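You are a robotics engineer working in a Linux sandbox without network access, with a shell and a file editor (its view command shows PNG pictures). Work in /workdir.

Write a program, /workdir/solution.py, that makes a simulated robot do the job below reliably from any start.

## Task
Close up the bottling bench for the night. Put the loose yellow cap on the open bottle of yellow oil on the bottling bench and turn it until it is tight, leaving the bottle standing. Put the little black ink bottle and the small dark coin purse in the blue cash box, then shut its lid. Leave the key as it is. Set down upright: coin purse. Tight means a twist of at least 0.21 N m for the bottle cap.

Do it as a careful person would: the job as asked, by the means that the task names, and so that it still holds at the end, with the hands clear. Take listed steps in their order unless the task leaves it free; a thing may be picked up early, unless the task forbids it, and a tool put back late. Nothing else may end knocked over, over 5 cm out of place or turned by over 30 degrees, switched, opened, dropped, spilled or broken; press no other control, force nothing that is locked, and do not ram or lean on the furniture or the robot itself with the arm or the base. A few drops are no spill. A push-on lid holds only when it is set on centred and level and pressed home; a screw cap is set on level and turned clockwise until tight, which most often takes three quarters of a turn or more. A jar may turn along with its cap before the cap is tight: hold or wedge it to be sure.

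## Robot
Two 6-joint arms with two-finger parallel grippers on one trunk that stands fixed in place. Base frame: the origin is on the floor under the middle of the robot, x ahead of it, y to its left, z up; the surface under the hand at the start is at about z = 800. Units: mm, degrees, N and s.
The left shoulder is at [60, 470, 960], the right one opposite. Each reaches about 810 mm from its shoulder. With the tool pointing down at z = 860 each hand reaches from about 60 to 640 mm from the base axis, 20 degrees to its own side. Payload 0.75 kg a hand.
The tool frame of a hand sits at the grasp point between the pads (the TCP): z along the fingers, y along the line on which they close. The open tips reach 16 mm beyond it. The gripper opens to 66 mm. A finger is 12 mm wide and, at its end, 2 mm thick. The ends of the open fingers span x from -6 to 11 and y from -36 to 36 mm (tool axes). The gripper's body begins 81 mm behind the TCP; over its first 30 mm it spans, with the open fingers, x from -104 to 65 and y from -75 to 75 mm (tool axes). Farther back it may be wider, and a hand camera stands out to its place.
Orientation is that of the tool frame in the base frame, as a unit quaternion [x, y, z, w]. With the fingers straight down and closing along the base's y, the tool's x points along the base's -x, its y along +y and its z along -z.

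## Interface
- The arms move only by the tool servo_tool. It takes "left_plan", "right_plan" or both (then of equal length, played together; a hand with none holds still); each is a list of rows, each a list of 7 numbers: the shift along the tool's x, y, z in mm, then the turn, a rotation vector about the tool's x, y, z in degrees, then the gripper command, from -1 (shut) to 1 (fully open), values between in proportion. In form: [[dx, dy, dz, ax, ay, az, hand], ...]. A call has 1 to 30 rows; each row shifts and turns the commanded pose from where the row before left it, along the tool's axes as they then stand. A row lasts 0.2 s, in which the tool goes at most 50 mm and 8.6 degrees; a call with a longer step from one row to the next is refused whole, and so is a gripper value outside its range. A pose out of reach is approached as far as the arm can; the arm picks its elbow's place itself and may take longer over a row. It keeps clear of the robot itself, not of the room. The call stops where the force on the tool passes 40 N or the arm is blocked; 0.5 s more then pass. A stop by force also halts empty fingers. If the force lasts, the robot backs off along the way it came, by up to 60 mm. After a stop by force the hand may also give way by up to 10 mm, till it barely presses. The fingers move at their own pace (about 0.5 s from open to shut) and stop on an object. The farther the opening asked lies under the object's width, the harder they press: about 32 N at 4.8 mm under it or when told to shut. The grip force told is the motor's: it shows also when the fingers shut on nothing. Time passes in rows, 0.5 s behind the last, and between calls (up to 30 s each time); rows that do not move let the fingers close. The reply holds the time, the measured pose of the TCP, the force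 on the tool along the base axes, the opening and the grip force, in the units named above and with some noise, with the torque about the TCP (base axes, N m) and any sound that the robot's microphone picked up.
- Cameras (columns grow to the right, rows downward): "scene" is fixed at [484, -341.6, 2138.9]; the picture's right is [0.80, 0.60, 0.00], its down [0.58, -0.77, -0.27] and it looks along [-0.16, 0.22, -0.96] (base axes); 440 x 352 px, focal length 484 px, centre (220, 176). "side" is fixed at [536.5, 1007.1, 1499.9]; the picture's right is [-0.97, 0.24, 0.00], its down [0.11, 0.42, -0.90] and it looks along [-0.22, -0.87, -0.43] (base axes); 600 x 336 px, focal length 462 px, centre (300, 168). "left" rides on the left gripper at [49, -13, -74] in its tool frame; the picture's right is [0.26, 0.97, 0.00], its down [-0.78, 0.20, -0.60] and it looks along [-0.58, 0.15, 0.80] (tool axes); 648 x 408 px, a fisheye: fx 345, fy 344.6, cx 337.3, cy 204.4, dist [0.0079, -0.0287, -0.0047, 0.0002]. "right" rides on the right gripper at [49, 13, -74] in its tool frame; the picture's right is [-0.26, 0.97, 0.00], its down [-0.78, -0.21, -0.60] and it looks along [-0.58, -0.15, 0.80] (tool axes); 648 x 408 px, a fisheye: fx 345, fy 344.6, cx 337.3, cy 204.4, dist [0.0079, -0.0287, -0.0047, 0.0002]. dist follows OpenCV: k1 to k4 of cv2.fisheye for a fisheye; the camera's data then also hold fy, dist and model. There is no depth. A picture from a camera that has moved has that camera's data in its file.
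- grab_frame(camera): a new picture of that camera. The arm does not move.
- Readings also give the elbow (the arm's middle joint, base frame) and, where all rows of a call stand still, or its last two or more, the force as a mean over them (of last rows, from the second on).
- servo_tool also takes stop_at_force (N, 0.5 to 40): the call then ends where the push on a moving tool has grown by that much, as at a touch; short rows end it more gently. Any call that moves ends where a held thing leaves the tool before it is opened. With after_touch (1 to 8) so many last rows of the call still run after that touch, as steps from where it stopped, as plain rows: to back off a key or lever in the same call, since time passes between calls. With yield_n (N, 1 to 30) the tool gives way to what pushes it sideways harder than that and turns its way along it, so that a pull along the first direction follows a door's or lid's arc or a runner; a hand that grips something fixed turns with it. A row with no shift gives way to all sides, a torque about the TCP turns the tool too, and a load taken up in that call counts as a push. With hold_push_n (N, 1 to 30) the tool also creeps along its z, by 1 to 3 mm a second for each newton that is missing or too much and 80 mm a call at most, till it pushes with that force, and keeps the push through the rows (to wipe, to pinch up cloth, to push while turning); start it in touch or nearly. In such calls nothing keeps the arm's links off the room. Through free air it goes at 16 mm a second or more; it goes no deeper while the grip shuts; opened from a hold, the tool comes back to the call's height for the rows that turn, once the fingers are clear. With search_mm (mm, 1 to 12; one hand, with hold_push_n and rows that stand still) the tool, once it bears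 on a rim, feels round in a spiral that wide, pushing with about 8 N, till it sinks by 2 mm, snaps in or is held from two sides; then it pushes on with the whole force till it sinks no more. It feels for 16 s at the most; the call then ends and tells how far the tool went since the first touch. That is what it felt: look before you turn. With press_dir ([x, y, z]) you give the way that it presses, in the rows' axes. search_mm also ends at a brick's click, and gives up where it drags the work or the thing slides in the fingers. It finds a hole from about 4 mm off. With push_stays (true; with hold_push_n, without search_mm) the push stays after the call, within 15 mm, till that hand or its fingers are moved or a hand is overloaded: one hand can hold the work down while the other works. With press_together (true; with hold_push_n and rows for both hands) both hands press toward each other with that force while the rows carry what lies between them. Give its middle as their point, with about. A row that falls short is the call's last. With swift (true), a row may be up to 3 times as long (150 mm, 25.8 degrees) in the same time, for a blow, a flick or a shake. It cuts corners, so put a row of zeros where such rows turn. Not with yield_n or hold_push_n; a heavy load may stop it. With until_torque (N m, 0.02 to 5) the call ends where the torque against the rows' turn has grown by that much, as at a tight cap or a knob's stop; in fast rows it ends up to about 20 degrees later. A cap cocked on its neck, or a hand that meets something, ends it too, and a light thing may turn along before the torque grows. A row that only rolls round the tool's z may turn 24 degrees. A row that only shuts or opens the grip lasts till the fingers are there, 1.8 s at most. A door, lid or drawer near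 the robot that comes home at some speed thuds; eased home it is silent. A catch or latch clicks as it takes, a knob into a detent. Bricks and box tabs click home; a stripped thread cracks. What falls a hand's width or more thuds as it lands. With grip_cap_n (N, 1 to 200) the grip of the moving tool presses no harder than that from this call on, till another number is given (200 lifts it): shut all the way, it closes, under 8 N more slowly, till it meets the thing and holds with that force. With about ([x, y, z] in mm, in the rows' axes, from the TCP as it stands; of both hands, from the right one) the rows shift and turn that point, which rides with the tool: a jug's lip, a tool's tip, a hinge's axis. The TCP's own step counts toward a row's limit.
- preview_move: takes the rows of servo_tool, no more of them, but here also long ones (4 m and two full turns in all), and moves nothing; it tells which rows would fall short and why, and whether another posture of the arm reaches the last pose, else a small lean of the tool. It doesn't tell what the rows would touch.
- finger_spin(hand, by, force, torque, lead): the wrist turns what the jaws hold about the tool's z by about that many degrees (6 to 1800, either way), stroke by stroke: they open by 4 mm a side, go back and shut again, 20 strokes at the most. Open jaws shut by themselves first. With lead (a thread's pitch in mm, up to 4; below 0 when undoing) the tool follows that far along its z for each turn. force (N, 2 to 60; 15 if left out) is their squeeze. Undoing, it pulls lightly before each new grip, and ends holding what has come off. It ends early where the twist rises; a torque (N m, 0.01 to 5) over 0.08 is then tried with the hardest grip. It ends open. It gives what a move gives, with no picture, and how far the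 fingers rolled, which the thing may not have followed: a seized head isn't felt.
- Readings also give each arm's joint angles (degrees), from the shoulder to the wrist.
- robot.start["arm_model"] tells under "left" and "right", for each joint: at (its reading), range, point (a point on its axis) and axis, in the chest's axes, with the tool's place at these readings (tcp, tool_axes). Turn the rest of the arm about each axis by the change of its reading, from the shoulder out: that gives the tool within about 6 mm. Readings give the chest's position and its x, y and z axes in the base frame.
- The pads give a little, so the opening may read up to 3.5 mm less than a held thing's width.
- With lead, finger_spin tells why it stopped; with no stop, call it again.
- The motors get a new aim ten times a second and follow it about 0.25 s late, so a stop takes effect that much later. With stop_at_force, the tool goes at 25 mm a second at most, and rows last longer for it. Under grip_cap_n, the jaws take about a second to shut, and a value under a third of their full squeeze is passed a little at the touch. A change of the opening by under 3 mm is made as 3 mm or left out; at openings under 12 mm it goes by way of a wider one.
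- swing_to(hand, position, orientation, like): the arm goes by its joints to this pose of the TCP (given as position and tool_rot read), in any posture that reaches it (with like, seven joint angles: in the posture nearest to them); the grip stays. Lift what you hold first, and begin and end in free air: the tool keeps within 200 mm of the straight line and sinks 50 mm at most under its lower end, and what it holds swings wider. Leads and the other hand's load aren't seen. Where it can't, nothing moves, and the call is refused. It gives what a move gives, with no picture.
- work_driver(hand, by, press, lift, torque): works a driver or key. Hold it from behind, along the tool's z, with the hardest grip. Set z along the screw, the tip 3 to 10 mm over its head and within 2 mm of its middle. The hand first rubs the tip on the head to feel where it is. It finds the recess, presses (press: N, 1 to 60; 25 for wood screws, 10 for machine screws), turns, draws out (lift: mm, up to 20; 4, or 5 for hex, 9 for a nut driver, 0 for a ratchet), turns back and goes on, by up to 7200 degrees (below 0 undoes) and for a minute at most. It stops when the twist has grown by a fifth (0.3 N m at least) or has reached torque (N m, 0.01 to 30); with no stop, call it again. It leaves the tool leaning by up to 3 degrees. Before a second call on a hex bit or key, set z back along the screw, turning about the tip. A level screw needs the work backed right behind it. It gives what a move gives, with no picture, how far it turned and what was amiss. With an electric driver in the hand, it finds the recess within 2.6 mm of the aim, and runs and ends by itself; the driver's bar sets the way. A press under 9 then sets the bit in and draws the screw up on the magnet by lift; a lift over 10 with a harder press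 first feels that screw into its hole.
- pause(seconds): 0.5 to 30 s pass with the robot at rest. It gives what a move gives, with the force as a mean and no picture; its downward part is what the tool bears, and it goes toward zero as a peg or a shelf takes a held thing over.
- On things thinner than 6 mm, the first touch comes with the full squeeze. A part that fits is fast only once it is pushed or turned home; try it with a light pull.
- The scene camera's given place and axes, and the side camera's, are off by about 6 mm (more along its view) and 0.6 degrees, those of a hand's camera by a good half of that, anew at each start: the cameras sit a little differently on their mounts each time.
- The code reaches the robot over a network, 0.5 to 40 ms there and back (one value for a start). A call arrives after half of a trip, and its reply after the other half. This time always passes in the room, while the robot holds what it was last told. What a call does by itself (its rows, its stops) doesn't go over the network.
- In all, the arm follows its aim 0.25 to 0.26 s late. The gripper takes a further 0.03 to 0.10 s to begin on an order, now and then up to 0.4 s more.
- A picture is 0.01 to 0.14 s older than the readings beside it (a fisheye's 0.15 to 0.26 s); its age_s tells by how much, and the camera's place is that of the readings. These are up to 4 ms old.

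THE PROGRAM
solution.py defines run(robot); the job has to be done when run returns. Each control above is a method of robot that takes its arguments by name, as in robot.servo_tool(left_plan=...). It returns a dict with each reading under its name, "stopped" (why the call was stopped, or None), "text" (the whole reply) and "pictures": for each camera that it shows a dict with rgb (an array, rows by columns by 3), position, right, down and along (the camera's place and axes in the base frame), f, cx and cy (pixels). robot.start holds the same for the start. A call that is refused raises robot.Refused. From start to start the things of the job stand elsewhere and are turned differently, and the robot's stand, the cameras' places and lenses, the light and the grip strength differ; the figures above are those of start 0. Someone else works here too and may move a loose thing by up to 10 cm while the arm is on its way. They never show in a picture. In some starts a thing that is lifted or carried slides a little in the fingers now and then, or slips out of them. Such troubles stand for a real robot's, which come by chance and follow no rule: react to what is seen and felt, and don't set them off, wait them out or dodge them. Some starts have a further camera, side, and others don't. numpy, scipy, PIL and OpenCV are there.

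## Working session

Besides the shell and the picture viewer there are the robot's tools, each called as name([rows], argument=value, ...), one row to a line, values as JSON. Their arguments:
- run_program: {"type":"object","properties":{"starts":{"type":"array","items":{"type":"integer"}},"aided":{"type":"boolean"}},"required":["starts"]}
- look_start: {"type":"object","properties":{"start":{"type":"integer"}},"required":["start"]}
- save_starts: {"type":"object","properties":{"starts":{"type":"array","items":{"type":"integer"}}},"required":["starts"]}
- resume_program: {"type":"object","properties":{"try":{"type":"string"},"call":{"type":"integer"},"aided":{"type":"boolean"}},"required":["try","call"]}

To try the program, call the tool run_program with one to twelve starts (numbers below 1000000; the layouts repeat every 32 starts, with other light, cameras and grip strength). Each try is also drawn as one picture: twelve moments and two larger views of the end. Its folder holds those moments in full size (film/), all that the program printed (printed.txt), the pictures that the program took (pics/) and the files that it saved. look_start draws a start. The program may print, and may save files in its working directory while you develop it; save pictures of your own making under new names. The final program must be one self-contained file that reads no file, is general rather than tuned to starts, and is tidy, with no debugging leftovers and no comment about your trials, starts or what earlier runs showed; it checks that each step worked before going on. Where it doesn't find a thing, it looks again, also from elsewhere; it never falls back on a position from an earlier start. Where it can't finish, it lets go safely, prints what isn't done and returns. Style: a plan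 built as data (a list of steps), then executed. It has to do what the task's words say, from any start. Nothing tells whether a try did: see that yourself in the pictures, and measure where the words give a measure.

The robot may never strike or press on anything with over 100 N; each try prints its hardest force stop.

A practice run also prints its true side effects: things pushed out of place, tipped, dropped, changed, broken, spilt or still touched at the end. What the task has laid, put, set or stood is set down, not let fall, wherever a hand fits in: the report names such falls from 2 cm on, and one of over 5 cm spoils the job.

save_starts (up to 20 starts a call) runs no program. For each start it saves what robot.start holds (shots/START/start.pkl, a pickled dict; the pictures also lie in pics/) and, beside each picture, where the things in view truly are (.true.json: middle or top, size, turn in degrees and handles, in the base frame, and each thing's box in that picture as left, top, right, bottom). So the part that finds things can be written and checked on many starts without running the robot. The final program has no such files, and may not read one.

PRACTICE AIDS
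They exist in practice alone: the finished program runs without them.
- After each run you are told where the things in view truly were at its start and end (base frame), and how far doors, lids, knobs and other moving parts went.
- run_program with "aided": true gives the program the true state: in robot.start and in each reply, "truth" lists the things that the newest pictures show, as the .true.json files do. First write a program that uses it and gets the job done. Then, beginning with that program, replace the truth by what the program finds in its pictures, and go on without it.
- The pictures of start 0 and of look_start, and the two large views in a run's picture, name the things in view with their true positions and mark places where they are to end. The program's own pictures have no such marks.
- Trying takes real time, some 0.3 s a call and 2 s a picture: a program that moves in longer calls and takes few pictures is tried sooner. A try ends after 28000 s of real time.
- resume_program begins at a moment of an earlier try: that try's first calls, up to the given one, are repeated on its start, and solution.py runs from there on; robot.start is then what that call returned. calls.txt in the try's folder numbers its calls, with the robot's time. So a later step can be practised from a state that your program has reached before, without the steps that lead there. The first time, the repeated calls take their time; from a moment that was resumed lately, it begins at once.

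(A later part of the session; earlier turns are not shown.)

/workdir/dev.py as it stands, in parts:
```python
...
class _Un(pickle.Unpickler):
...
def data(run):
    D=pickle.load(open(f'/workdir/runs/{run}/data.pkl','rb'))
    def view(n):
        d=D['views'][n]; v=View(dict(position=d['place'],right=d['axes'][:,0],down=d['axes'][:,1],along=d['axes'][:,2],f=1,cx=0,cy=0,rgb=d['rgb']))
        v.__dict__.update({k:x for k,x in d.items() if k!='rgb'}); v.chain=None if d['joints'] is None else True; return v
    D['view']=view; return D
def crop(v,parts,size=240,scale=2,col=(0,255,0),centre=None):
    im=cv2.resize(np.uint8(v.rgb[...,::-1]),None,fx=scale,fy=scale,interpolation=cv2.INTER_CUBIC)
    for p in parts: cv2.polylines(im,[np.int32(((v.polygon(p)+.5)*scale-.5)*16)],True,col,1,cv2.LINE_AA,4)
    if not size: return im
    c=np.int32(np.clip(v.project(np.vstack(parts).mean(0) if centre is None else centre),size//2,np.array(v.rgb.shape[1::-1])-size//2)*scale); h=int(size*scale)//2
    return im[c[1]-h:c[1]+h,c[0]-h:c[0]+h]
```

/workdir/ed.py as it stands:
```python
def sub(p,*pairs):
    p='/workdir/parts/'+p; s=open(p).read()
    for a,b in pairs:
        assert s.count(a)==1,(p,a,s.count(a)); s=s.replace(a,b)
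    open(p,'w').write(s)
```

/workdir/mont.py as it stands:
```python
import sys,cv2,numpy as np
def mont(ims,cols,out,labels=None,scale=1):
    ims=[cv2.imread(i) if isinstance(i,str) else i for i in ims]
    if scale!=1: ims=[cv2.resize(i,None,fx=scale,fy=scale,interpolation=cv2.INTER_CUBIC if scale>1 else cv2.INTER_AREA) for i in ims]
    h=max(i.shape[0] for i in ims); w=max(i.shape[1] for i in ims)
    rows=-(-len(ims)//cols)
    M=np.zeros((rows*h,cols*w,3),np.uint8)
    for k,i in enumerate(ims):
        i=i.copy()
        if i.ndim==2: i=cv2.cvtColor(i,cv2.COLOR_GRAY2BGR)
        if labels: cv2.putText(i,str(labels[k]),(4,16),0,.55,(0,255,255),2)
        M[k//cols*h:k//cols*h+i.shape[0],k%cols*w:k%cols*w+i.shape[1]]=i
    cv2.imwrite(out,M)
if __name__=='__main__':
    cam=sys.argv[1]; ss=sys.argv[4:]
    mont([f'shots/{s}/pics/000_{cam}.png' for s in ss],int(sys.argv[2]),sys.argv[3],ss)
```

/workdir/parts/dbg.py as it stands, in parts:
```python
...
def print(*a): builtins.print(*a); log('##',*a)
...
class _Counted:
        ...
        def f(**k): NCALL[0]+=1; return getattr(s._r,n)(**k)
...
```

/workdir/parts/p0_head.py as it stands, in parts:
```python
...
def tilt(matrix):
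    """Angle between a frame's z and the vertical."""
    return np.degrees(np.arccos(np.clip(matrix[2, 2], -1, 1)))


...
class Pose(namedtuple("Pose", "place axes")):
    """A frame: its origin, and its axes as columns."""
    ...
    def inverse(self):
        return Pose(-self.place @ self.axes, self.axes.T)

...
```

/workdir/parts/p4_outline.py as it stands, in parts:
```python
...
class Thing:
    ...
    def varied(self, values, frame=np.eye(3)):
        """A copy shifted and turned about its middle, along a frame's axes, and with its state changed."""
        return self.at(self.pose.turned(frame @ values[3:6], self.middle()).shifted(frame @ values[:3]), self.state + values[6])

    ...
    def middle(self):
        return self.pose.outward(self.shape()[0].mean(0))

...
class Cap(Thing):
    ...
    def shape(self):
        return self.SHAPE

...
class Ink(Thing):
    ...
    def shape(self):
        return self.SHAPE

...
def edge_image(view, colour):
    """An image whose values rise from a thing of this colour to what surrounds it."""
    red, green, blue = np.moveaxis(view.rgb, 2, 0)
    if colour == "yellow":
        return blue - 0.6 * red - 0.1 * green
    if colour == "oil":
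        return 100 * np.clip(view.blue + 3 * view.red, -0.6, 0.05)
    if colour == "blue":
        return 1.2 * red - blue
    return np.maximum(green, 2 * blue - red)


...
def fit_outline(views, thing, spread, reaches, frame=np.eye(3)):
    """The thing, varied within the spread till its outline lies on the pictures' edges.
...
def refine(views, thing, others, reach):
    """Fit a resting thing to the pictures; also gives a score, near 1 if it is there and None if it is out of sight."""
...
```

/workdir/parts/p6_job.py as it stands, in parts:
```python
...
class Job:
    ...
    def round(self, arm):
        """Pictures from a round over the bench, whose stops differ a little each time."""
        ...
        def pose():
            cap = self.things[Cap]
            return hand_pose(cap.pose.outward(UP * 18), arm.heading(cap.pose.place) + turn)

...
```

```bash
cd /workdir && sed -n 251,470p parts/p6_job.py; cat parts/p7_plan.py; cat parts/dbg.py; cat parts/exp8.py; cat mk.sh sl.sh lg.sh; cat dev.py; cat sf.py
```

```text
        def rooms(pose):
            way = np.linspace(start, pose.place, 6)[2:] + lattice([0], [0], [10, 90, 170])[:, None]
            return more_rooms(pose) + [distances(way.reshape(-1, 3), solids).min() - 30]

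        target = self.on_bench(Bottle, near, rooms)
        arm = self.pick(Bottle, target, 14)
        self.set_down(arm, self.plan_placing(arm, target))

    def swing_lid(self, angle):
        """Take the lid's rim between the open fingers and ease it to an angle, so that it never falls freely."""
        box = self.things[CashBox]
        angles, low = np.linspace(box.state, max(angle, 11), 4), min(box.state, angle)
        solids = [np.array(self.solids(CashBox) + box.at(state=now + 3).solids()) for now in angles]

        def fork(now, flip, along, *turns):
            """The tool in the lid's frame, with the rim on its lower finger's pad, 20 mm behind the tip."""
            inward, dip = (np.interp(now, [low, max(box.state, angle)], pair) for pair in (turns[:2], turns[2:]))
            side = 1 if flip > 0 else -1
            rim = np.array([np.clip(along, -125, 125), max(abs(along) - 125, 0) - 171, 0])
            axes = hand_pose(rim, inward, 90 - dip).axes @ rot(UP * 90 * side)
            return Pose(rim - axes @ [2, -side * WIDE_OPEN / 2, -4], axes)

        def tool(now, values):
            return box.pose @ box.at(state=now).hinge() @ fork(now, *values)

        def rate(values):
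            arm, rooms = self.arms[int(values[0])], []
            for now, each in zip(angles, solids):
                rooms.append(arm.room(tool(now, values[1:]), each, None, WIDE_OPEN) + 8)
                tips = fork(now, *values[1:]).outward(lattice([2], [-33, 33], [16]))
                rooms += [2 * min(125 - abs(x), 171 + y) - 8 for x, y, z in tips if now > 55 or z < tips[:, 2].mean()]
            for end in (0, -1):
                pose = tool(angles[end], values[1:])
                rooms.append(arm.room(pose.shifted(-55 * pose.axes[:, 2]), solids[end], None, WIDE_OPEN))
            return rooms, 0.0

        choice, *values = optimise(rate, [(0, 1.99), (-1, 1), (-175, 175), (-20, 200), (-20, 200), (-20, 45), (-35, 35)],
                                   "no room to take the lid")
        arm, first = self.arms[int(choice)], tool(box.state - 4, values)
        self.park(but=arm)
        arm.grip(WIDE_OPEN)
        arm.move_to(first.shifted(-55 * first.axes[:, 2]), self.solids())
        arm.glide(first)
        for now in np.linspace(box.state - 4, angle, int(abs(box.state - angle) / 2.5) + 2)[1:]:
            if norm(arm.nudge(tool(now, values))) > 16:
                raise Failed(f"the lid does not go past {now:.0f} degrees")
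        return arm, tool(angle, values)

    def check_lid(self, angle):
        """Look at the lid from both sides and from above."""
        self.things[CashBox], views = self.things[CashBox].at(state=angle), []
        for arm in self.arms:
            self.park(but=arm)
            self.visit(arm, 400, 330, 1100, -90)
            views.append(arm.look())
            self.map.learn(views[-1])
        self.things[CashBox] = box = self.confirm(CashBox, self.scene(), *views)
        if abs(box.state - angle) > 5:
            raise Failed(f"the lid stands at {box.state:.0f} degrees")

    def sight_neck(self, arm):
        """Look straight down into the bottle's mouth, and correct its place by that."""
        bottle, solids = self.things[Bottle], self.solids()
        mouth, eye = bottle.pose.outward(UP * (Bottle.HEIGHT - 4)), self.map.eye(arm.chain)
        yaw, = optimise(lambda values: ([arm.room(hand_pose(mouth + UP * 145, values[0], -12, eye), solids, arm.held) - 5],
                                        0.01 * abs(wrap(values[0] - bearing(-arm.tool().axes[:, 0])))),
                        [(-200, 200)], "no room to look into the bottle")
        pose = hand_pose(mouth + UP * 145, yaw, -12, eye)
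        arm.move_to(pose, solids)
        arm.settle(pose, 2)
        found, score = find_neck(arm.look().without(arm.load().parts()), mouth)
        if score < 2:
            raise Failed("the bottle's mouth is not seen where it should be")
        self.things[Bottle] = bottle.at(bottle.pose.shifted(found - mouth))

    def grip_cap(self, arm, turn):
        """Take the cap on the bottle from straight above, with the wrist turned so far from its middle."""
        def pose():
            cap = self.things[Cap]
            return hand_pose(cap.pose.outward(UP * 18), arm.heading(cap.pose.place) + turn)

        arm.grip(Cap.width + SPARE_OPENING)
        arm.move_to(pose().shifted(UP * 32), self.solids(Bottle))
        for height in (14, 0):
            cap, support = fit_outline([arm.look()], self.things[Cap], [6, 6, 4, 0, 0, 0, 0], (8, 4, 2, 1))
            if support < 0.6:
                raise Failed("the cap is not seen where it was set")
            self.things[Cap] = cap
            arm.glide(pose().shifted(UP * height), 4)
        arm.settle(pose(), 0.8)
        arm.grip(0)
        if abs(arm.reading("grip_width") + 1.5 - Cap.width) > 4:
            raise Failed("the fingers did not shut on the cap")

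    def twist(self, arm, force, stroke):
        """Turn the gripped cap clockwise, pressing the bottle to the bench so that it does not turn along.

        Gives the torques that were read since the cap began to resist.
        """
        unloaded, torques = arm.aim, []
        for share in (0.3, 0.6, 0.9):
            arm.ease_to(arm.aim + arm.push(share * 16, 0.6))
        while arm.aim[5] - unloaded[5] < stroke and arm.tool().place[2] > BENCH_Z + Bottle.HEIGHT + 3:
            step = arm.push(force if torques else 16, 0.4 if torques else 0.25) + np.eye(6)[5] * (3 if torques else 10)
            arm.follow([arm.aim + step / 2, arm.aim + step])
            torque = arm.reading("ft_torque")[2]
            torques = torques + [torque] if torque > 0.14 else []
            if len(torques) >= 12 or (len(torques) >= 4 and np.mean(torques[-4:]) > 0.33):
                break
        arm.ease_to(np.r_[unloaded[:5], arm.joints()[5]])
        return torques

    def recover(self):
        """After a mishap: free the hands, raise them and see how things stand."""
        for arm in self.arms:
            with contextlib.suppress(Failed):
                arm.sweep(arm.joints())
                if type(arm.held) is Bottle:
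                    self.set_down(arm, arm.load().rested().pose)
            with contextlib.suppress(Failed):
                tool = arm.tool()
                if tool.place[2] < BENCH_Z + 270:
                    arm.grip(0 if arm.held else max(arm.opening, arm.reading("grip_width") + SPARE_OPENING * (arm.opening == 0)))
                    arm.move_to(tool.shifted(0.1 * (arm.chain.shoulder - tool.place) + UP * 0.9 * (BENCH_Z + 300 - tool.place[2])),
                                self.solids())
        self.look_around()

    def empty_hands(self):
        for arm in self.arms:
            if arm.held:
                self.move(type(arm.held), self.aside(type(arm.held)))
        self.park()

    # ---- the steps

    def survey(self):
        if not self.map:
            self.look_around()
        for kind in (CashBox, Bottle, Cap, Purse, Ink):
            self.arm_for(kind)

    def fetch_bottle(self):
        """Bring the bottle nearer if the hand cannot stand upright over it."""
        arm, bottle = self.arm_for(Bottle), self.things[Bottle]

        def rooms(pose):
            over = hand_pose(pose.outward(UP * (Bottle.HEIGHT + 50)), arm.heading(pose.place))
            return [arm.reach(over)[1] - 10, (norm(pose.place - self.things[Cap].pose.place) - 55) / 2]

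        if rooms(bottle.pose)[0] < 0:
            self.bottle_home = self.bottle_home or bottle.pose
            self.shift_bottle(bottle.pose.place, rooms)

    def seat_cap(self):
        arm = self.pick(Cap, self.on_neck())
        self.sight_neck(arm)
        goal = self.carry(arm, self.on_neck())
        for offset in [np.zeros(3)] * 2 + list(rings((1.3, 0), count=5)):
            self.measure_load(arm)
            pose = goal.shifted(offset - UP * OVER_MOUTH) @ arm.held.pose.inverse()
            arm.glide(pose.shifted(UP * OVER_MOUTH))
            if arm.lower(pose, 12) < -4.5:
                return self.let_go(arm)
            arm.glide(pose.shifted(UP * 22))
        raise Failed("the cap stays on the rim of the bottle's mouth")

    def tighten_cap(self):
        arm = self.arm_for(Bottle)
        self.things[Cap] = Cap(standing(*self.things[Cap].pose.place))
        for _ in range(5):
            self.grip_cap(arm, 140)
            torques = self.twist(arm, 27, 280)
            above = arm.tool().shifted(UP * 32)
            arm.grip(Cap.width + SPARE_OPENING)
            arm.glide(above, 5)
            if len(torques) >= 4 and np.mean(torques[-4:]) > 0.27:
                return
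        raise Failed("the cap does not get tight")

    def return_bottle(self):
        if self.bottle_home and norm(self.things[Bottle].pose.place - self.bottle_home.place) > 30:
            self.things.pop(Cap, None)
            self.shift_bottle(self.bottle_home.place, lambda pose: [])

    def open_lid(self):
        """Lay the lid right back if it stands between the stowing arm and the box."""
        box = self.things[CashBox]
        opened = box.at(state=box.WIDE_OPEN).solids()

        def gap(kind):
            return distances(self.things[kind].pose.place + lattice([0], [0], [60, 140, 220]), opened).min()

        if box.state < 90 and box.pose.inward(self.arm_for(Ink).chain.shoulder)[1] > 0 and gap(Bottle) > 55:
            for kind in (Ink, Purse):
                if gap(kind) < 40:
                    self.move(kind, self.aside(kind))
            arm, pose = self.swing_lid(box.WIDE_OPEN - 4)
            arm.glide(pose.shifted(-55 * pose.axes[:, 2]))
            self.check_lid(box.WIDE_OPEN)

    def stow(self, kind, following=None):
        """Stand a thing in the box, leaving the hand room for the one that follows."""
        reserved = None
        with contextlib.suppress(Failed):
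            if following:
                grasp, goal = self.plan_grasp(following, self.in_box(following))
                arm = self.arm_for(following)
                reserved = arm.balls(arm.reach(goal @ grasp)[0], following(grasp.inverse()), following.width + SPARE_OPENING)
        self.move(kind, self.in_box(kind, reserved))

    def shut_lid(self):
        if self.things[CashBox].state > 15:
            arm, pose = self.swing_lid(8)
            tip = pose.outward(lattice([2], [-37, 37], [16]))[:, 2].min()
            pose = pose.shifted(UP * (BENCH_Z + 58 - tip))
            arm.glide(pose, 3)
            arm.glide(pose.shifted(-36 * towards(bearing(pose.axes[:, 2]))), 3)
            arm.glide(arm.tool().shifted(UP * HOVER))
        self.check_lid(0)


# ---------------------------------------------------------------- the plan

Step = namedtuple("Step", "name action arguments needs", defaults=((), ()))
ATTEMPTS = 4
PLAN = [
    Step("find the things", Job.survey),
    Step("bring the bottle in reach", Job.fetch_bottle, needs=["find the things"]),
    Step("set the cap on", Job.seat_cap, needs=["bring the bottle in reach"]),
    Step("tighten the cap", Job.tighten_cap, needs=["set the cap on"]),
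    Step("put the bottle back", Job.return_bottle),
    Step("clear the way into the box", Job.open_lid, needs=["find the things"]),
    Step("stow the ink", Job.stow, (Ink, Purse), ["find the things"]),
    Step("stow the purse", Job.stow, (Purse,), ["find the things"]),
    Step("shut the lid", Job.shut_lid, needs=["stow the ink", "stow the purse"]),
    Step("draw the hands back", Job.empty_hands),
]


def carry_out(job, step):
    """Try a step, and after each mishap look around and try again; tells whether it worked."""
    for _ in range(ATTEMPTS):
        try:
            if job.in_doubt:
                job.recover()
            job.in_doubt = False
            step.action(job, *step.arguments)
            return True
        except Failed as mishap:
            job.in_doubt = True
            print(f"Trying to {step.name}: {mishap}.")
    return False


def run(robot):
    job, undone = Job(robot), []
    for step in PLAN:
        if set(step.needs) & set(undone) or not carry_out(job, step):
            undone.append(step.name)
    print("Not done: " + "; ".join(undone) + "." if undone else "The bench is closed up.")


# ================= development logging
import pickle, time, sys, traceback, builtins, os
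np.set_printoptions(suppress=True,linewidth=200)
def log(*a):
    with open('log.txt','a') as f: builtins.print(*[np.round(x,2) if isinstance(x,(np.ndarray,float,np.floating)) else x for x in a],file=f)
def print(*a): builtins.print(*a); log('##',*a)
JL=[]; PICS=[]; TRUTH={}; NCALL=[0]; JOB=[None]
def _note(r):
    out=[]
    for t in r.get('truth') or []:
        if t['name'] in('oil bottle','bottle cap','ink bottle','coin purse','cash box','cash box lid','cash box key') and 'centre' in t and not(t['name']=='bottle cap' and t['centre'][1]>300):
            v=[t['now']] if 'now' in t else [int(x) for x in t['centre']+[t['yaw'],t['tilt']]]
            if TRUTH.get(t['name'])!=v: TRUTH[t['name']]=v; out.append(t['name'].replace('bottle','').replace('cash box ','').strip()+str(v).replace(',',''))
    return ' '.join(out)
def _wrap(cls,name,after):
    f=getattr(cls,name) if cls else globals()[name]
    @functools.wraps(f)
    def g(*a,**k):
        r=None
        try: r=f(*a,**k); return r
        finally: after(r,*a)
    setattr(cls,name,g) if cls else globals().__setitem__(name,g)
def _where(): return '/'.join([f.name for f in traceback.extract_stack() if f.filename==_where.__code__.co_filename and f.name not in('g','_where','_follow','_look','_fit','run','step','nudge','ease_to','<lambda>','<module>','main')][-2:])
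def _follow(r,a,path):
    JL.append((a.side,_where(),a.aim.copy(),a.joints(),a.held and a.held.name,a.reading('ft_force'),a.reading('ft_torque'))); p=a.tool(); ex=[l for l in a.reply['text'].split('\n') if not l.startswith(('left_','right_','clock','chest','right joints','left joints','stops so far'))]
    lag=a.read_pose().place-a.chain.forward(a.aim)[0]
    log(NCALL[0],a.side[0],_where(),np.round(p.place,1),'lag',np.int32(np.round(lag)),'J6',round(a.joints()[5]),'F',np.int32(np.round(a.reading('ft_force'))),'Tz',a.reading('ft_torque')[2],'w',a.reading('grip_width'),_note(a.reply),*ex)
_wrap(Arm,'follow',_follow)
def _pack(v): return {k:(np.uint8(x) if k=='rgb' else x) for k,x in v.__dict__.items() if k not in('red','blue','bright','cold','texture','covered')}
def _look(v,*a):
    if v is not None: v.n=len(PICS); v.tag=_where(); PICS.append(v)
_wrap(Arm,'look',_look); _wrap(Job,'scene',_look)
FITS=[]
def _fit(r,views,thing,*a):
    if r and len(views)==1 and 'search' not in [f.name for f in traceback.extract_stack()]:
        t=r[0]; FITS.append((views[0].n,t.name,t.parts(),r[1])); log('  fit',views[0].n,_where(),t.name,np.round(t.pose.place,1),'d',np.round(t.middle()-thing.middle(),1),'yaw',round(bearing(t.pose.axes[:,0])),'tilt',round(tilt(t.pose.axes),1),'state',round(t.state,1),'sup',r[1])
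_wrap(None,'fit_outline',_fit)
_wrap(None,'refine',lambda r,*a:r and 'search' not in [f.name for f in traceback.extract_stack()] and log('  refine',r[0].name,r[0].pose.place,r[0].state,r[1]))
_wrap(None,'search',lambda r,*a:r and log('  search',r[0].name,r[0].pose.place,round(bearing(r[0].pose.axes[:,0])),round(tilt(r[0].pose.axes)),r[0].state,r[1]))
_wrap(None,'find_neck',lambda r,v,g:r and log('  neck',v.n,r[0],'d',r[0]-g,r[1],'cam',v.place-r[0]))
_wrap(None,'optimise',lambda r,rate,b,f,*a:log('  opt',f[11:],r,*([] if r is None else [np.round(rate(r)[0])])))
_wrap(BenchMap,'calibrate',lambda r,m,V:log('  cal',r,m.agreement(m.links),V[0].chain.error))
_wrap(Job,'__init__',lambda r,j,robot:(JOB.__setitem__(0,j),log(_note(robot.start))))
_wrap(Job,'measure_load',lambda r,j,a:a.held and log('  held',a.held.middle(),a.held.pose.axes[:,2]*57.3))
class _Pk(pickle.Pickler):
    def persistent_id(self,o):
        if isinstance(o,type) and globals().get(o.__name__) is o and o.__module__==__name__: return o.__name__
        if isinstance(o,_Counted): return 'robot'
class _Un(pickle.Unpickler):
    def persistent_load(self,n): return ROBOT[0] if n=='robot' else globals()[n]
def _vget(v): return {k:(np.float16(x) if k in('texture','covered') else x) for k,x in v.__dict__.items() if k not in('rgb','red','blue','bright','cold')} if SAVING else v.__dict__
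View.__getstate__=_vget; SAVING=[]; ROBOT=[None]
def save_state(j):
    SAVING.append(1); _Pk(open(f'state{NCALL[0]}.pkl','wb')).dump(j); SAVING.clear(); log('  saved',NCALL[0])
def load_state(run,n):
    j=_Un(open(f'/workdir/runs/{run}/state{n}.pkl','rb')).load(); NCALL[0]=n; JOB[0]=j
    for v in j.map.views: v.texture,v.covered=np.float32(v.texture),np.float32(v.covered)
    return j
class _Counted:
    def __init__(s,r): s._r=r; s.start=r.start; s.Refused=r.Refused
    def __getattr__(s,n):
        def f(**k): NCALL[0]+=1; return getattr(s._r,n)(**k)
        return f
def _stepped(name):
    f=getattr(Job,name)
    def g(j,*a):
        if j.map: save_state(j)
        log('STEP',name,*[x.name for x in a],_note(j.robot.start) if not TRUTH else ''); return f(j,*a)
    return g
PLAN=[s._replace(action=_stepped(s.action.__name__)) for s in PLAN]
_run=run
def run(robot):
    t0=time.process_time(); robot=ROBOT[0]=_Counted(robot)
    try: _run(robot)
    except Exception: log(traceback.format_exc()); raise
    finally:
        log('cpu',time.process_time()-t0)
        pickle.dump(dict(views=[{k:(tuple(x) if k=='mount' and x else x) for k,x in _pack(v).items() if k!='chain'} for v in PICS],fits=FITS,joints=JL,start={k:v for k,v in robot.start.items() if k!='pictures'}),open('data.pkl','wb'))
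def run(robot):
    j=load_state('020_start0',160)
    for a in j.arms: a.play=np.zeros(6)
    j.shut_lid()
#!/bin/sh
cd /workdir; cat parts/p[0-9]_*.py "$@" parts/dbg.py > solution.py; python3 -c "import ast;ast.parse(open('solution.py').read())"
#!/bin/sh
# short log
for d in /workdir/runs/$1*; do echo "== $(basename $d)"; grep -E "${2:-^##|heard|Error|stopped|cal False}" $d/log.txt | cut -c1-${3:-170}; done
#!/bin/sh
# calls a..b of a run
awk -v a=$2 -v b=$3 '/^[0-9]+ [lr] /{n=$1} n>=a && n<=b' /workdir/runs/$1/log.txt | grep -vE "${4:-^zzz}" | sed -E 's/ Tz [-0-9.]+//; s/J6 [-0-9]* //; s/^([0-9]+ [lr]) [a-z_]+\//\1 /; s/  +/ /g; s/\[ /[/g' | cut -c1-170
import os,pickle,time,sys,glob
os.environ.setdefault('OMP_NUM_THREADS','1'); os.environ.setdefault('OPENBLAS_NUM_THREADS','1')
for _p in sorted(glob.glob('/workdir/parts/p[0-9]_*.py')): exec(compile(open(_p).read(),_p,'exec'))
from mont import mont
np.set_printoptions(suppress=True,linewidth=200,precision=2)
def mkview(l,chains):
    v=View(l['pic']); v.tag=l['tag']; v.truth=l.get('truth')
    if l['cam'] in chains:
        s=l['cam']; r=l['r']; c=chains[s]; p=np.array(r[s+'_position'],float); R=Rotation.from_quat(r[s+'_tool_rot']).as_matrix()
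        v.ride_on(c,Pose(p,R),r[s+'_grip_width'])
    return v
def tr(T,n):
    x=[t for t in T if t['name']==n and 'centre' in t and not(n=='bottle cap' and t['centre'][1]>300)]; return x[0] if x else None
def load(run):
    D=pickle.load(open(run+'/data.pkl','rb')); chains={s:Chain(D['start'],s) for s in('right','left')}
    V=[mkview(l,chains) for l in D['log']]; T=sum([l['truth'] or [] for l in D['log']],[])
    if not os.path.exists(run+'/cal2.pkl'):
        M=BenchMap(V[0],list(chains.values()))
        for c in chains.values():
            W=[v for v in V if v.chain is c and v.tag=='cal']; t=time.process_time()
            if W: ok=M.calibrate(W); print(run,ok,M.agreement(M.links),c.error[:11],round(time.process_time()-t,1))
        pickle.dump(([(v.place,v.axes) for v in V],[c.error for c in chains.values()]),open(run+'/cal2.pkl','wb'))
    P,E=pickle.load(open(run+'/cal2.pkl','rb'))
    for c,e in zip(chains.values(),E): c.error=e
    for v,p in zip(V,P):
        if v.chain: v.follow_hand()
        v.place,v.axes=p
    return T,V,chains
RUNS=sorted(glob.glob('/workdir/runs/014_*'),key=lambda s:int(s.split('start')[1]))
def draw(v,things,scale=1,mask=None):
    im=np.uint8(v.rgb[...,::-1]).copy()
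    if mask: im[colour_mask(v,mask)&(v.free>0)]//=2; im[...,2][colour_mask(v,mask)&(v.free>0)]+=120
    im=cv2.resize(im,None,fx=scale,fy=scale,interpolation=cv2.INTER_CUBIC)
    for t in things:
        for p in t.parts(): cv2.polylines(im,[np.int32(((v.polygon(p)+.5)*scale-.5)*16)],True,(0,255,0),1,cv2.LINE_AA,4)
    return im
def truthing(T,K): t=tr(T,K.name); return K(standing(*t['centre'][:2],yaw=t['yaw']))
class _Un(pickle.Unpickler):
    def persistent_load(self,n): return None if n=='robot' else globals()[n]
def state(run,n):
    j=_Un(open(f'/workdir/runs/{run}/state{n}.pkl','rb')).load()
    for v in j.map.views: v.texture,v.covered=np.float32(v.texture),np.float32(v.covered)
    return j
def data(run):
    D=pickle.load(open(f'/workdir/runs/{run}/data.pkl','rb'))
    def view(n):
        d=D['views'][n]; v=View(dict(position=d['place'],right=d['axes'][:,0],down=d['axes'][:,1],along=d['axes'][:,2],f=1,cx=0,cy=0,rgb=d['rgb']))
        v.__dict__.update({k:x for k,x in d.items() if k!='rgb'}); v.chain=None if d['joints'] is None else True; return v
    D['view']=view; return D
def crop(v,parts,size=240,scale=2,col=(0,255,0),centre=None):
    im=cv2.resize(np.uint8(v.rgb[...,::-1]),None,fx=scale,fy=scale,interpolation=cv2.INTER_CUBIC)
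    for p in parts: cv2.polylines(im,[np.int32(((v.polygon(p)+.5)*scale-.5)*16)],True,col,1,cv2.LINE_AA,4)
    if not size: return im
    c=np.int32(np.clip(v.project(np.vstack(parts).mean(0) if centre is None else centre),size//2,np.array(v.rgb.shape[1::-1])-size//2)*scale); h=int(size*scale)//2
    return im[c[1]-h:c[1]+h,c[0]-h:c[0]+h]
from dev import *
# sf.py size scale cols run:n,n ...
size,scale,cols=int(sys.argv[1]),float(sys.argv[2]),int(sys.argv[3]); ims=[]; lab=[]
for a in sys.argv[4:]:
    r,ns=a.split(':'); D=data(r)
    for n in map(int,ns.split(',')):
        P=[p for f in D['fits'] if f[0]==n for p in f[2]]; ims.append(crop(D['view'](n),P,size if P else 0,scale)); lab.append(f'{r[4:]}:{n}')
mont(ims,cols,'v/a.png',lab)
```

```bash
cd /workdir && ls runs | tr '\n' ' '; for r in runs/019* runs/020* runs/022*; do echo == $r; grep -E "measure_load|held" $r/log.txt | cut -c1-150; done
```

```text
003_start0 004_start14 004_start15 004_start3 005_start14 006_start14 007_start14 008_start14 009_start14 010_start14 011_start14 012_start14 013_start14 014_start0 014_start11 014_start16 014_start2 014_start23 014_start29 014_start30 014_start5 014_start6 014_start8 015_start14 016_start14 017_start0 017_start14 018_start0 018_start14 019_start14 020_start0 020_start5 021_start0 022_start30 022_start5 022_start6 022_start7 == runs/019_start14
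  fit 20 carry/measure_load bottle cap [ 356.2 -203.6 1066. ] d [-0.7 -0.5 -0.3] yaw -4 tilt 13.6 state 0.0 sup 1.0
  held [ 1.84 -0.42  9.93] [ -1.51  -0.07 -57.28]
  fit 21 seat_cap/measure_load bottle cap [ 377.5 -183.1 1084.3] d [ 0.2  0.5 -0.4] yaw 82 tilt 0.4 state 0.0 sup 0.92
  held [ 1.95  0.11 10.32] [ -0.89  -0.09 -57.29]
  fit 28 carry/measure_load ink bottle [500.2 232.2 846.9] d [0.9 0.6 1.4] yaw 0 tilt 1.4 state 0.0 sup 1.0
  held [ 2.57 -0.13 15.93] [  1.51  -0.28 -57.28]
  fit 29 put/measure_load ink bottle [379.1   9.7 850.2] d [-0.3  0.1  0.8] yaw -166 tilt 0.2 state 0.0 sup 0.7
  held [ 2.78  0.13 15.16] [  1.73  -0.32 -57.27]
  fit 33 carry/measure_load coin purse [304.1 232.7 844.9] d [-0.7  0.6 -0.5] yaw 85 tilt 1.7 state 0.0 sup 0.7
  held [ 2.38 -0.76 15.69] [  3.05   0.69 -57.21]
  fit 34 put/measure_load coin purse [443.5  32.6 843.6] d [-2.2 -0.1 -7.4] yaw -20 tilt 2.0 state 0.0 sup 0.73
  held [-0.06  0.04 22.93] [  1.27  -0.43 -57.28]
== runs/020_start0
  fit 19 carry/measure_load ink bottle [447.8 231.1 844. ] d [-0.1 -0.5  1. ] yaw 0 tilt 1.1 state 0.0 sup 1.0
  held [ 2.95 -0.05 14.04] [  1.05   0.07 -57.29]
  fit 20 put/measure_load ink bottle [394.5  70.7 855.9] d [-0.   0.1  3.7] yaw 102 tilt 6.6 state 0.0 sup 0.75
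  held [ 3.   -0.12 10.32] [ -5.59   0.79 -57.02]
  fit 24 carry/measure_load coin purse [276.4 122.1 842.7] d [-0.4  1.4 -2.7] yaw 97 tilt 8.3 state 0.0 sup 0.72
  held [-2.61  0.13 29.05] [ 20.3    0.74 -53.58]
  fit 25 put/measure_load coin purse [385.8 -38.4 854.6] d [-0.9  0.2  1.6] yaw 164 tilt 3.6 state 0.0 sup 0.85
  held [-2.92  0.15 27.27] [ 23.62   0.21 -52.21]
== runs/020_start5
  fit 19 carry/measure_load ink bottle [546.2 285.7 843.5] d [-0.   0.1  1.3] yaw 0 tilt 1.7 state 0.0 sup 1.0
  held [ 3.03 -0.05 14.82] [  1.53  -0.11 -57.28]
  fit 20 put/measure_load ink bottle [421.   81.2 851.3] d [-0.4  0.4 -0.1] yaw -85 tilt 0.6 state 0.0 sup 0.96
  held [ 2.5  -0.36 14.88] [  1.75   0.01 -57.27]
  fit 24 carry/measure_load coin purse [477.  212.6 844.5] d [ 0.  -0.2 -0.6] yaw 1 tilt 1.9 state 0.0 sup 0.72
  held [ 1.14  0.16 15.99] [  5.94  -1.46 -56.97]
  fit 25 put/measure_load coin purse [384.7 -20.4 849.1] d [-0.3 -0.4 -1.4] yaw -7 tilt 0.5 state 0.0 sup 0.82
  held [ 0.77  0.66 17.4 ] [  5.6   -1.28 -57.01]
== runs/022_start30
  fit 20 carry/measure_load bottle cap [ 408.3 -278.5 1078.4] d [-0.2  0.1  0.6] yaw 0 tilt 8.3 state 0.0 sup 1.0
  held [ 2.08 -0.14 10.3 ] [  3.76  -0.08 -57.18]
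  fit 21 seat_cap/measure_load bottle cap [ 415.5 -248.7 1081.4] d [-0.2 -0.2  0.2] yaw -114 tilt 0.5 state 0.0 sup 0.98
  held [ 1.95  0.09 10.04] [  2.9   -0.17 -57.23]
  fit 28 carry/measure_load coin purse [303.9  95.  846. ] d [6.5 0.3 0.8] yaw -5 tilt 1.7 state 0.0 sup 0.94
  held [-4.2   0.8  38.91] [-38.43  -0.52 -42.5 ]
  fit 29 move/measure_load coin purse [400.1 401.8 841.3] d [-0.2  0.1 -0.2] yaw -159 tilt 0.8 state 0.0 sup 0.94
  held [-4.14  0.64 39.17] [-38.09  -0.57 -42.8 ]
  fit 36 carry/measure_load ink bottle [450.7 183.1 847.3] d [0.5 0.2 1.6] yaw 0 tilt 2.3 state 0.0 sup 0.76
  held [ 5.3   0.1  13.62] [-26.88  -0.21 -50.6 ]
  fit 37 move/measure_load ink bottle [370.8 -85.1 838.9] d [ 0.  -0.  -0.7] yaw 142 tilt 4.5 state 0.0 sup 0.84
  held [ 5.6   0.06 14.25] [-22.99  -0.49 -52.48]
  fit 58 carry/measure_load coin purse [402.8 402.1 843.7] d [ 1.   1.1 -1.1] yaw -160 tilt 0.5 state 0.0 sup 0.74
  held [ 0.93  0.63 14.11] [ -8.48  -0.29 -56.67]
  fit 59 move/measure_load coin purse [318.  -68.4 853.3] d [-0.1 -0.1  0.3] yaw 151 tilt 0.5 state 0.0 sup 0.87
  held [ 0.92  0.5  13.76] [ -8.83  -0.79 -56.61]
== runs/022_start5
  fit 91 carry/measure_load ink bottle [549.9 285.6 846. ] d [0.9 0.4 0.8] yaw 0 tilt 1.7 state 0.0 sup 0.73
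  held [ 2.29  0.38 14.02] [ -1.43  -0.54 -57.28]
  fit 92 move/measure_load ink bottle [431.3  81.  850.5] d [ 0.5 -0.1  1.1] yaw -73 tilt 3.1 state 0.0 sup 0.98
  held [ 2.75  0.24 12.91] [  1.55   0.06 -57.28]
  fit 96 carry/measure_load coin purse [476.6 215.5 847.2] d [ 1.1  0.6 -1.1] yaw 2 tilt 1.7 state 0.0 sup 0.83
  held [ 1.02  0.55 12.94] [  2.64  -1.35 -57.22]
  fit 97 move/measure_load coin purse [391.  -11.3 850. ] d [-0.6 -0.6  1.3] yaw 152 tilt 1.1 state 0.0 sup 0.85
  held [ 0.79  1.31 11.64] [  1.56  -1.37 -57.26]
== runs/022_start6
  fit 20 carry/measure_load bottle cap [ 414.4 -350.7 1063.8] d [-0.1  0.  -0.4] yaw 2 tilt 11.8 state 0.0 sup 1.0
  held [ 1.57  0.07 12.07] [ 22.93   0.05 -52.51]
  fit 21 seat_cap/measure_load bottle cap [ 389.8 -368.5 1082.6] d [ 0.3 -0.1 -0.1] yaw -114 tilt 2.5 state 0.0 sup 1.0
  held [ 1.32  0.25 12.11] [ 25.45   0.1  -51.34]
  fit 22 seat_cap/measure_load bottle cap [ 387.8 -366.1 1046.5] d [ 0.1 -0.1  0. ] yaw -114 tilt 1.0 state 0.0 sup 1.0
  held [ 1.2   0.28 12.01] [ 26.13   0.14 -50.99]
  fit 29 carry/measure_load ink bottle [550.2 177.6 847.1] d [ 0.1 -0.9 -0.6] yaw 0 tilt 1.0 state 0.0 sup 0.95
  held [ 3.19  0.16 17.23] [  3.19   0.34 -57.21]
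  fit 30 move/measure_load ink bottle [411.   10.4 843.9] d [-6.6 -0.2  0.6] yaw 73 tilt 10.8 state 0.0 sup 0.8
  held [-3.4   0.38 16.28] [ 13.87  -0.58 -55.59]
  fit 51 carry/measure_load coin purse [379.2 121.8 842.6] d [ 2.1  1.4 -4.7] yaw 6 tilt 9.3 state 0.0 sup 0.78
  held [ 6.04  0.97 29.52] [ 16.85   0.92 -54.76]
  fit 52 move/measure_load coin purse [430.9  10.9 850.5] d [ 0.2  0.3 -0.8] yaw -162 tilt 0.5 state 0.0 sup 0.94
  held [ 6.07  0.7  30.35] [ 17.17   0.57 -54.66]
  fit 70 carry/measure_load coin purse [ 259.8  499.  1099.2] d [ 2.4 -0.9 -5. ] yaw -3 tilt 29.7 state 0.0 sup 0.54
  held [ 3.71 -0.17 35.4 ] [ 28.35   0.91 -49.78]
  fit 71 move/measure_load coin purse [431.6  -0.5 849.6] d [-0.1  0.1 -0.1] yaw 175 tilt 2.1 state 0.0 sup 0.71
  held [ 3.53 -0.28 35.44] [ 30.86   1.31 -48.26]
== runs/022_start7
  fit 23 carry/measure_load bottle cap [ 480.7 -254.4 1068.8] d [ 0.1 -0.4  0.5] yaw 0 tilt 4.8 state 0.0 sup 1.0
  held [2.25 0.08 9.85] [  7.45  -0.08 -56.81]
  fit 24 seat_cap/measure_load bottle cap [ 492.8 -228.3 1075.8] d [-1.9 -4.1 -4.8] yaw 0 tilt 17.2 state 0.0 sup 0.91
  held [-2.45 -1.72 14.11] [ -9.27  -0.31 -56.54]
  fit 99 carry/measure_load ink bottle [497.6 234.1 848.4] d [-0.5 -1.8  2.1] yaw 0 tilt 1.8 state 0.0 sup 0.84
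  held [ 7.37  0.25 15.59] [-24.25   0.3  -51.91]
  fit 100 move/measure_load ink bottle [420.3 -38.8 845. ] d [-0.2  0.1 -0.2] yaw 164 tilt 3.1 state 0.0 sup 0.91
  held [ 7.46  0.05 15.72] [-22.54   0.26 -52.68]
  fit 104 carry/measure_load coin purse [369.  266.3 843.5] d [ 0.9 -0.4 -1. ] yaw 135 tilt 1.3 state 0.0 sup 0.8
  held [ 0.91  0.29 11.8 ] [ -0.74  -0.82 -57.29]
  fit 105 move/measure_load coin purse [418.7  31.1 845.6] d [0.2 0.4 1. ] yaw -121 tilt 3.3 state 0.0 sup 0.85
  held [ 0.51  0.35 10.8 ] [ -2.67  -1.2  -57.23]
```

```bash
cd /workdir && cat > t20.py <<'E'
from dev import *
ims=[];lab=[]
for r,n in (('022_start7',23),('022_start7',24),('022_start6',22),('022_start30',21)):
    D=data(r); v=D['view'](n); P=[p for f in D['fits'] if f[0]==n for p in f[2]]
    ims.append(crop(v,[],240,1.3,centre=P[0].mean(0))); lab.append(f'{r[4:]}:{n}')
    for e in (edge_image(v,'yellow'),100*v.blue):
        w=copy.copy(v); e=(e-np.percentile(e,1))/(np.percentile(e,99)-np.percentile(e,1))*255; w.rgb=np.clip(np.dstack([e]*3),0,255)
        ims.append(crop(w,[],240,1.3,centre=P[0].mean(0))); lab.append('')
mont(ims,3,'v/a.png',lab)
E
python3 t20.py
```

```text
(no output)
```

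View /workdir/v/a.png

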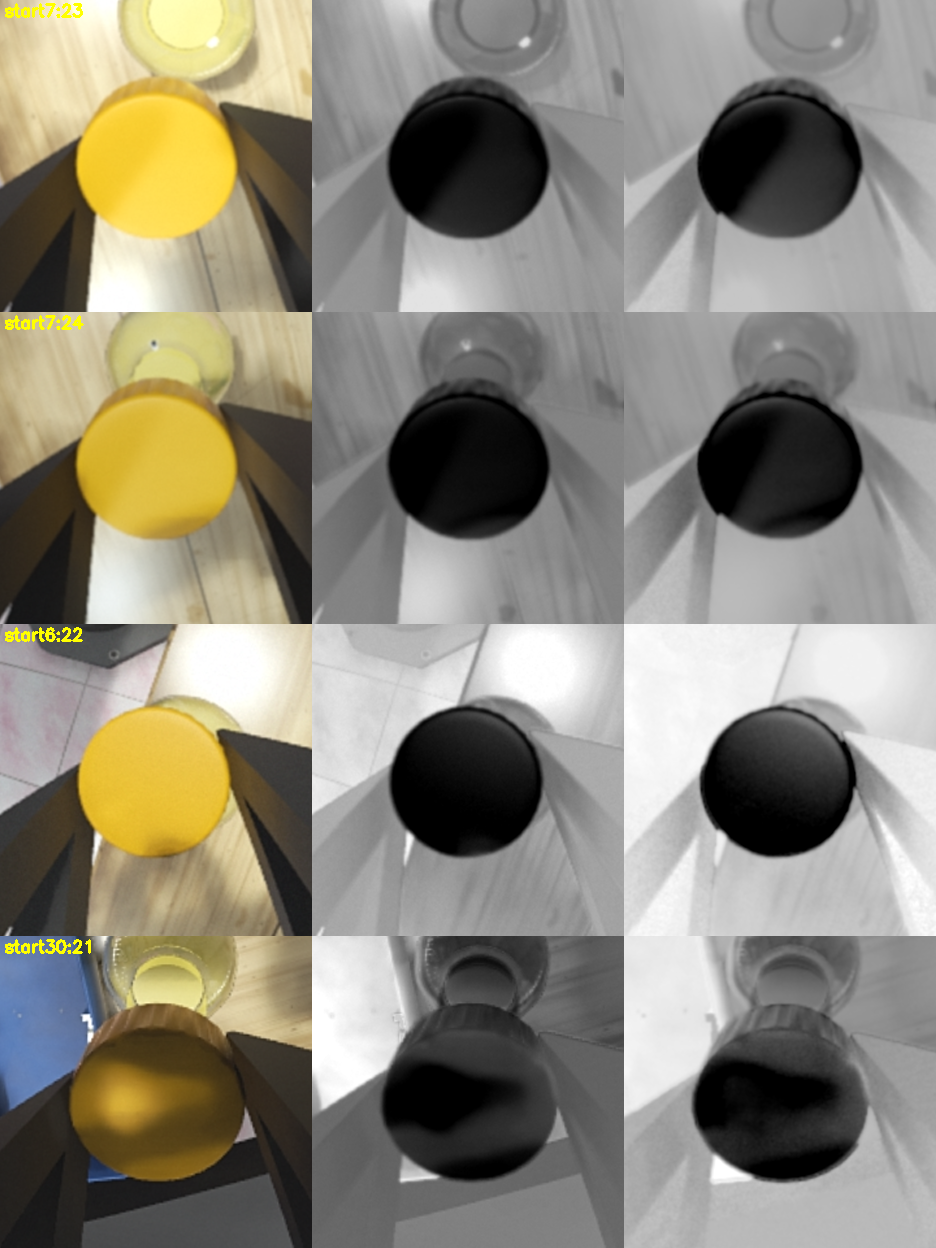

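```bash
cd /workdir && cat > t20.py <<'E'
from dev import *
ims=[];lab=[]
for r,n in (('022_start7',23),('022_start7',24),('019_start14',21),('022_start30',21)):
    D=data(r); v=D['view'](n); P=[p for f in D['fits'] if f[0]==n for p in f[2]]
    ims.append(crop(v,[],200,1.1,centre=P[0].mean(0))); lab.append(f'{r[4:]}:{n}')
    R,G,B=np.moveaxis(v.rgb,2,0)
    for e in (G-R,-v.red,np.clip(v.blue-3*v.red,-0.9,0.2)):
        w=copy.copy(v); e=(e-np.percentile(e,1))/(np.percentile(e,80)-np.percentile(e,1))*255; w.rgb=np.clip(np.dstack([e]*3),0,255)
        ims.append(crop(w,[],200,1.1,centre=P[0].mean(0))); lab.append('')
mont(ims,4,'v/a.png',lab)
E
python3 t20.py
```

```text
(no output)
```

View /workdir/v/a.png

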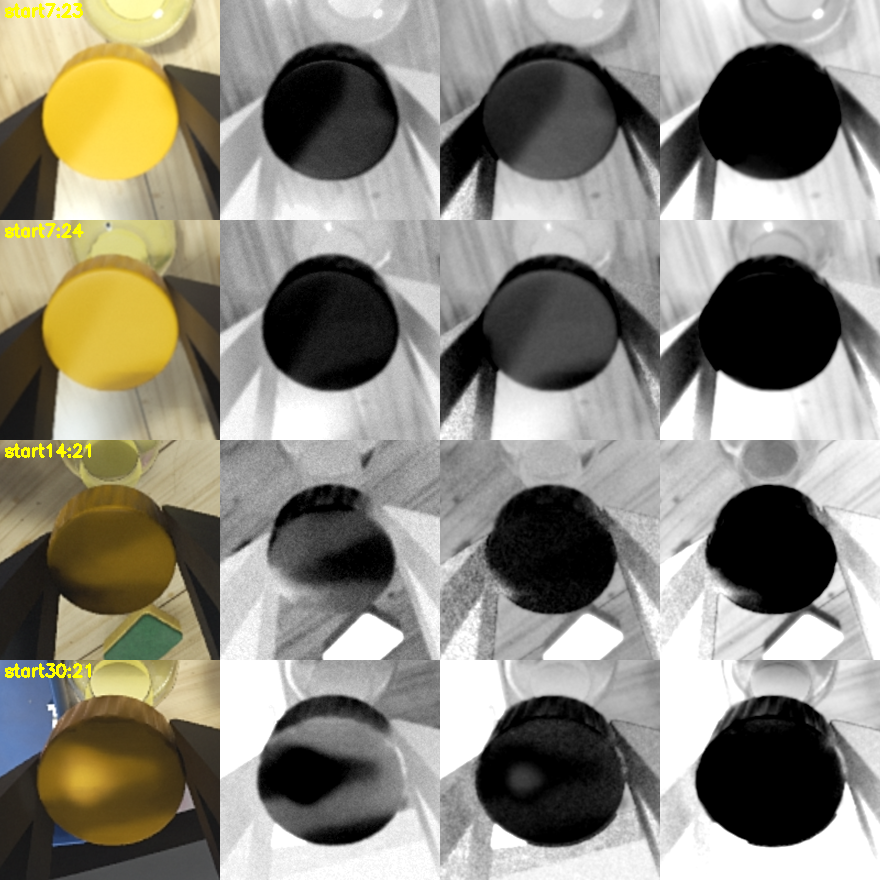

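```bash
cd /workdir && cat >> dev.py <<'E'
KINDS={K.name:K for K in (Cap,Ink,Purse,Bottle,CashBox)}
def unfit(f):
    K=KINDS[f[1]]; A=K().shape()[0]; B=f[2][0]
    R=Rotation.align_vectors(B-B.mean(0),A-A.mean(0))[0].as_matrix(); return K(Pose(B.mean(0)-R@A.mean(0),R))
def toolof(v): return Pose(v.place,v.axes)@Pose(*v.mount).inverse()
E
cat > t21.py <<'E'
import dev
from dev import *
old=dev.edge_image
def new(v,c): return 60*np.clip(v.blue-3*v.red,-1.1,0.1) if c=='yellow' else old(v,c)
rng=np.random.default_rng(0)
for r in ('019_start14','022_start30','022_start6','022_start7'):
    D=data(r)
    for f in D['fits']:
        if f[1]!='bottle cap' or f[0]>30: continue
        v=D['view'](f[0]); t=unfit(f); out=[]
        for E in (old,new):
            dev.edge_image=E; res=[]
            for k in range(4):
                if 'measure' in v.tag:
                    T=toolof(v); g=t.varied(rng.normal(0,[2,.3,2,0,4,0,0]),T.axes); u,s=fit_outline([v],g,[4,.7,4,.5,6,.5,0],(8,5,3,1.5,1),T.axes)
                elif 'grip_cap' in v.tag: u,s=fit_outline([v],t.varied(rng.normal(0,[2,2,2,0,0,0,0])),[6,6,4,0,0,0,0],(8,4,2,1))
                else: u,s=refine([v],t.varied(rng.normal(0,[2,2,0,0,0,0,0])),[],8)
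                res.append(np.r_[u.middle()-t.middle(),tilt(u.pose.axes),s or 0])
            out.append(f'{np.round(np.mean(res,0),1)} sd {np.std(res,0)[:3].max():.1f}')
        print(r[4:],f[0],v.tag[-12:],*out)
E
python3 t21.py
```

```text
start14 17 e_on/confirm [-0.1  0.1  0.   0.   0.8] sd 0.0 [-0.1  0.1  0.   0.   0.8] sd 0.0
start14 18 e_on/confirm [0.  0.  0.  0.  0.6] sd 0.0 [0.  0.1 0.  0.  0.7] sd 0.0
start14 20 measure_load [-0.  -0.  -0.  13.6  1. ] sd 0.0 [-0.  -0.1  0.  15.1  1. ] sd 0.0
start14 21 measure_load [ 0.   0.  -0.   0.5  0.9] sd 0.0 [ 0.3 -0.2 -0.6  0.5  1. ] sd 0.0
start14 22 cap/grip_cap [ 0. -0.  0.  0.  1.] sd 0.0 [0.  0.2 0.4 0.  1. ] sd 0.0
start14 23 cap/grip_cap [-0. -0. -0.  0.  1.] sd 0.0 [0.  0.3 0.2 0.  1. ] sd 0.0
start14 24 cap/grip_cap [-0.  0. -0.  0.  1.] sd 0.0 [0.1 0.3 0.2 0.  1. ] sd 0.0
start14 25 cap/grip_cap [ 0. -0.  0.  0.  1.] sd 0.0 [-0.   0.3  0.1  0.   1. ] sd 0.0
start30 17 eat_cap/pick [-0.5  0.2  0.   0.   0.8] sd 0.0 [-0.3  0.2  0.   0.   0.8] sd 0.0
start30 18 eat_cap/pick [0.  0.  0.  0.  0.8] sd 0.0 [0.1 0.1 0.  0.  0.8] sd 0.0
start30 20 measure_load [-0.   0.   0.   8.1  1. ] sd 0.0 [ 0.1 -0.   0.2  7.8  1. ] sd 0.0
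start30 21 measure_load [-0.   0.   0.   0.9  1. ] sd 0.0 [-0.1 -0.2  0.2  0.7  0.9] sd 0.0
start30 22 cap/grip_cap [-0.  0. -0.  0.  1.] sd 0.0 [-0.3  0.1 -0.3  0.   1. ] sd 0.0
start30 23 cap/grip_cap [-0.  0. -0.  0.  1.] sd 0.0 [-0.4  0.1 -0.8  0.   0.9] sd 0.0
start30 24 cap/grip_cap [-0.  0. -0.  0.  1.] sd 0.0 [-0.2  0.1 -0.2  0.   1. ] sd 0.0
start30 25 cap/grip_cap [0. 0. 0. 0. 1.] sd 0.0 [-0.3  0.1 -0.7  0.   0.9] sd 0.0
start6 17 eat_cap/pick [-0.  -0.   0.   0.   0.8] sd 0.0 [0.1 0.3 0.  0.  0.8] sd 0.0
start6 18 eat_cap/pick [-0.   0.   0.   0.   0.9] sd 0.0 [0.1 0.2 0.  0.  0.9] sd 0.0
start6 20 measure_load [-0.  -0.   0.1 11.2  1. ] sd 0.1 [-0.1 -0.2  0.1  9.4  1. ] sd 0.1
start6 21 measure_load [ 0.  -0.  -0.   2.8  1. ] sd 0.0 [ 0.1 -0.2 -0.   4.2  1. ] sd 0.0
start6 22 measure_load [-0. -0. -0.  1.  1.] sd 0.0 [ 0.1 -0.1  0.3  2.   1. ] sd 0.0
start6 23 cap/grip_cap [-0.  0. -0.  0.  1.] sd 0.0 [-0.1  0.1  0.1  0.   1. ] sd 0.0
start6 24 cap/grip_cap [ 0.  -0.   0.   0.   0.9] sd 0.0 [-0.1  0.3 -0.3  0.   1. ] sd 0.0
start6 25 cap/grip_cap [-0.  0. -0.  0.  1.] sd 0.0 [-0.1  0.   0.4  0.   1. ] sd 0.0
start6 26 cap/grip_cap [ 0. -0.  0.  0.  1.] sd 0.0 [-0.   0.3 -0.2  0.   1. ] sd 0.0
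start7 20 eat_cap/pick [ 0.  -0.1  0.   0.   0.8] sd 0.0 [ 0.2 -0.1  0.   0.   0.8] sd 0.0
start7 21 eat_cap/pick [0.  0.  0.  0.  0.8] sd 0.0 [0.2 0.1 0.  0.  0.8] sd 0.0
start7 23 measure_load [-0. -0. -0.  5.  1.] sd 0.0 [-0.  -0.1 -0.3  4.9  1. ] sd 0.0
start7 24 measure_load [-0.2  0.7  2.1 21.9  0.9] sd 0.1 [1.4 3.5 4.1 7.1 1. ] sd 0.0
start7 25 cap/grip_cap [ -3.6   4.2 -17.6   0.    0.9] sd 0.1 [-0.9 -0.3 -1.2  0.   0.2] sd 1.3
```

```bash
cd /workdir && python3 - <<'E'
from ed import sub
sub('p4_outline.py',("        return blue - 0.6 * red - 0.1 * green","        return 60 * np.clip(view.blue - 3 * view.red, -1.1, 0.1)"))
E
python3 sf.py 300 1 4 022_start6:29,30,51,52,70,71 020_start0:20,24,25 019_start14:33,34,29
```

```text
(no output)
```

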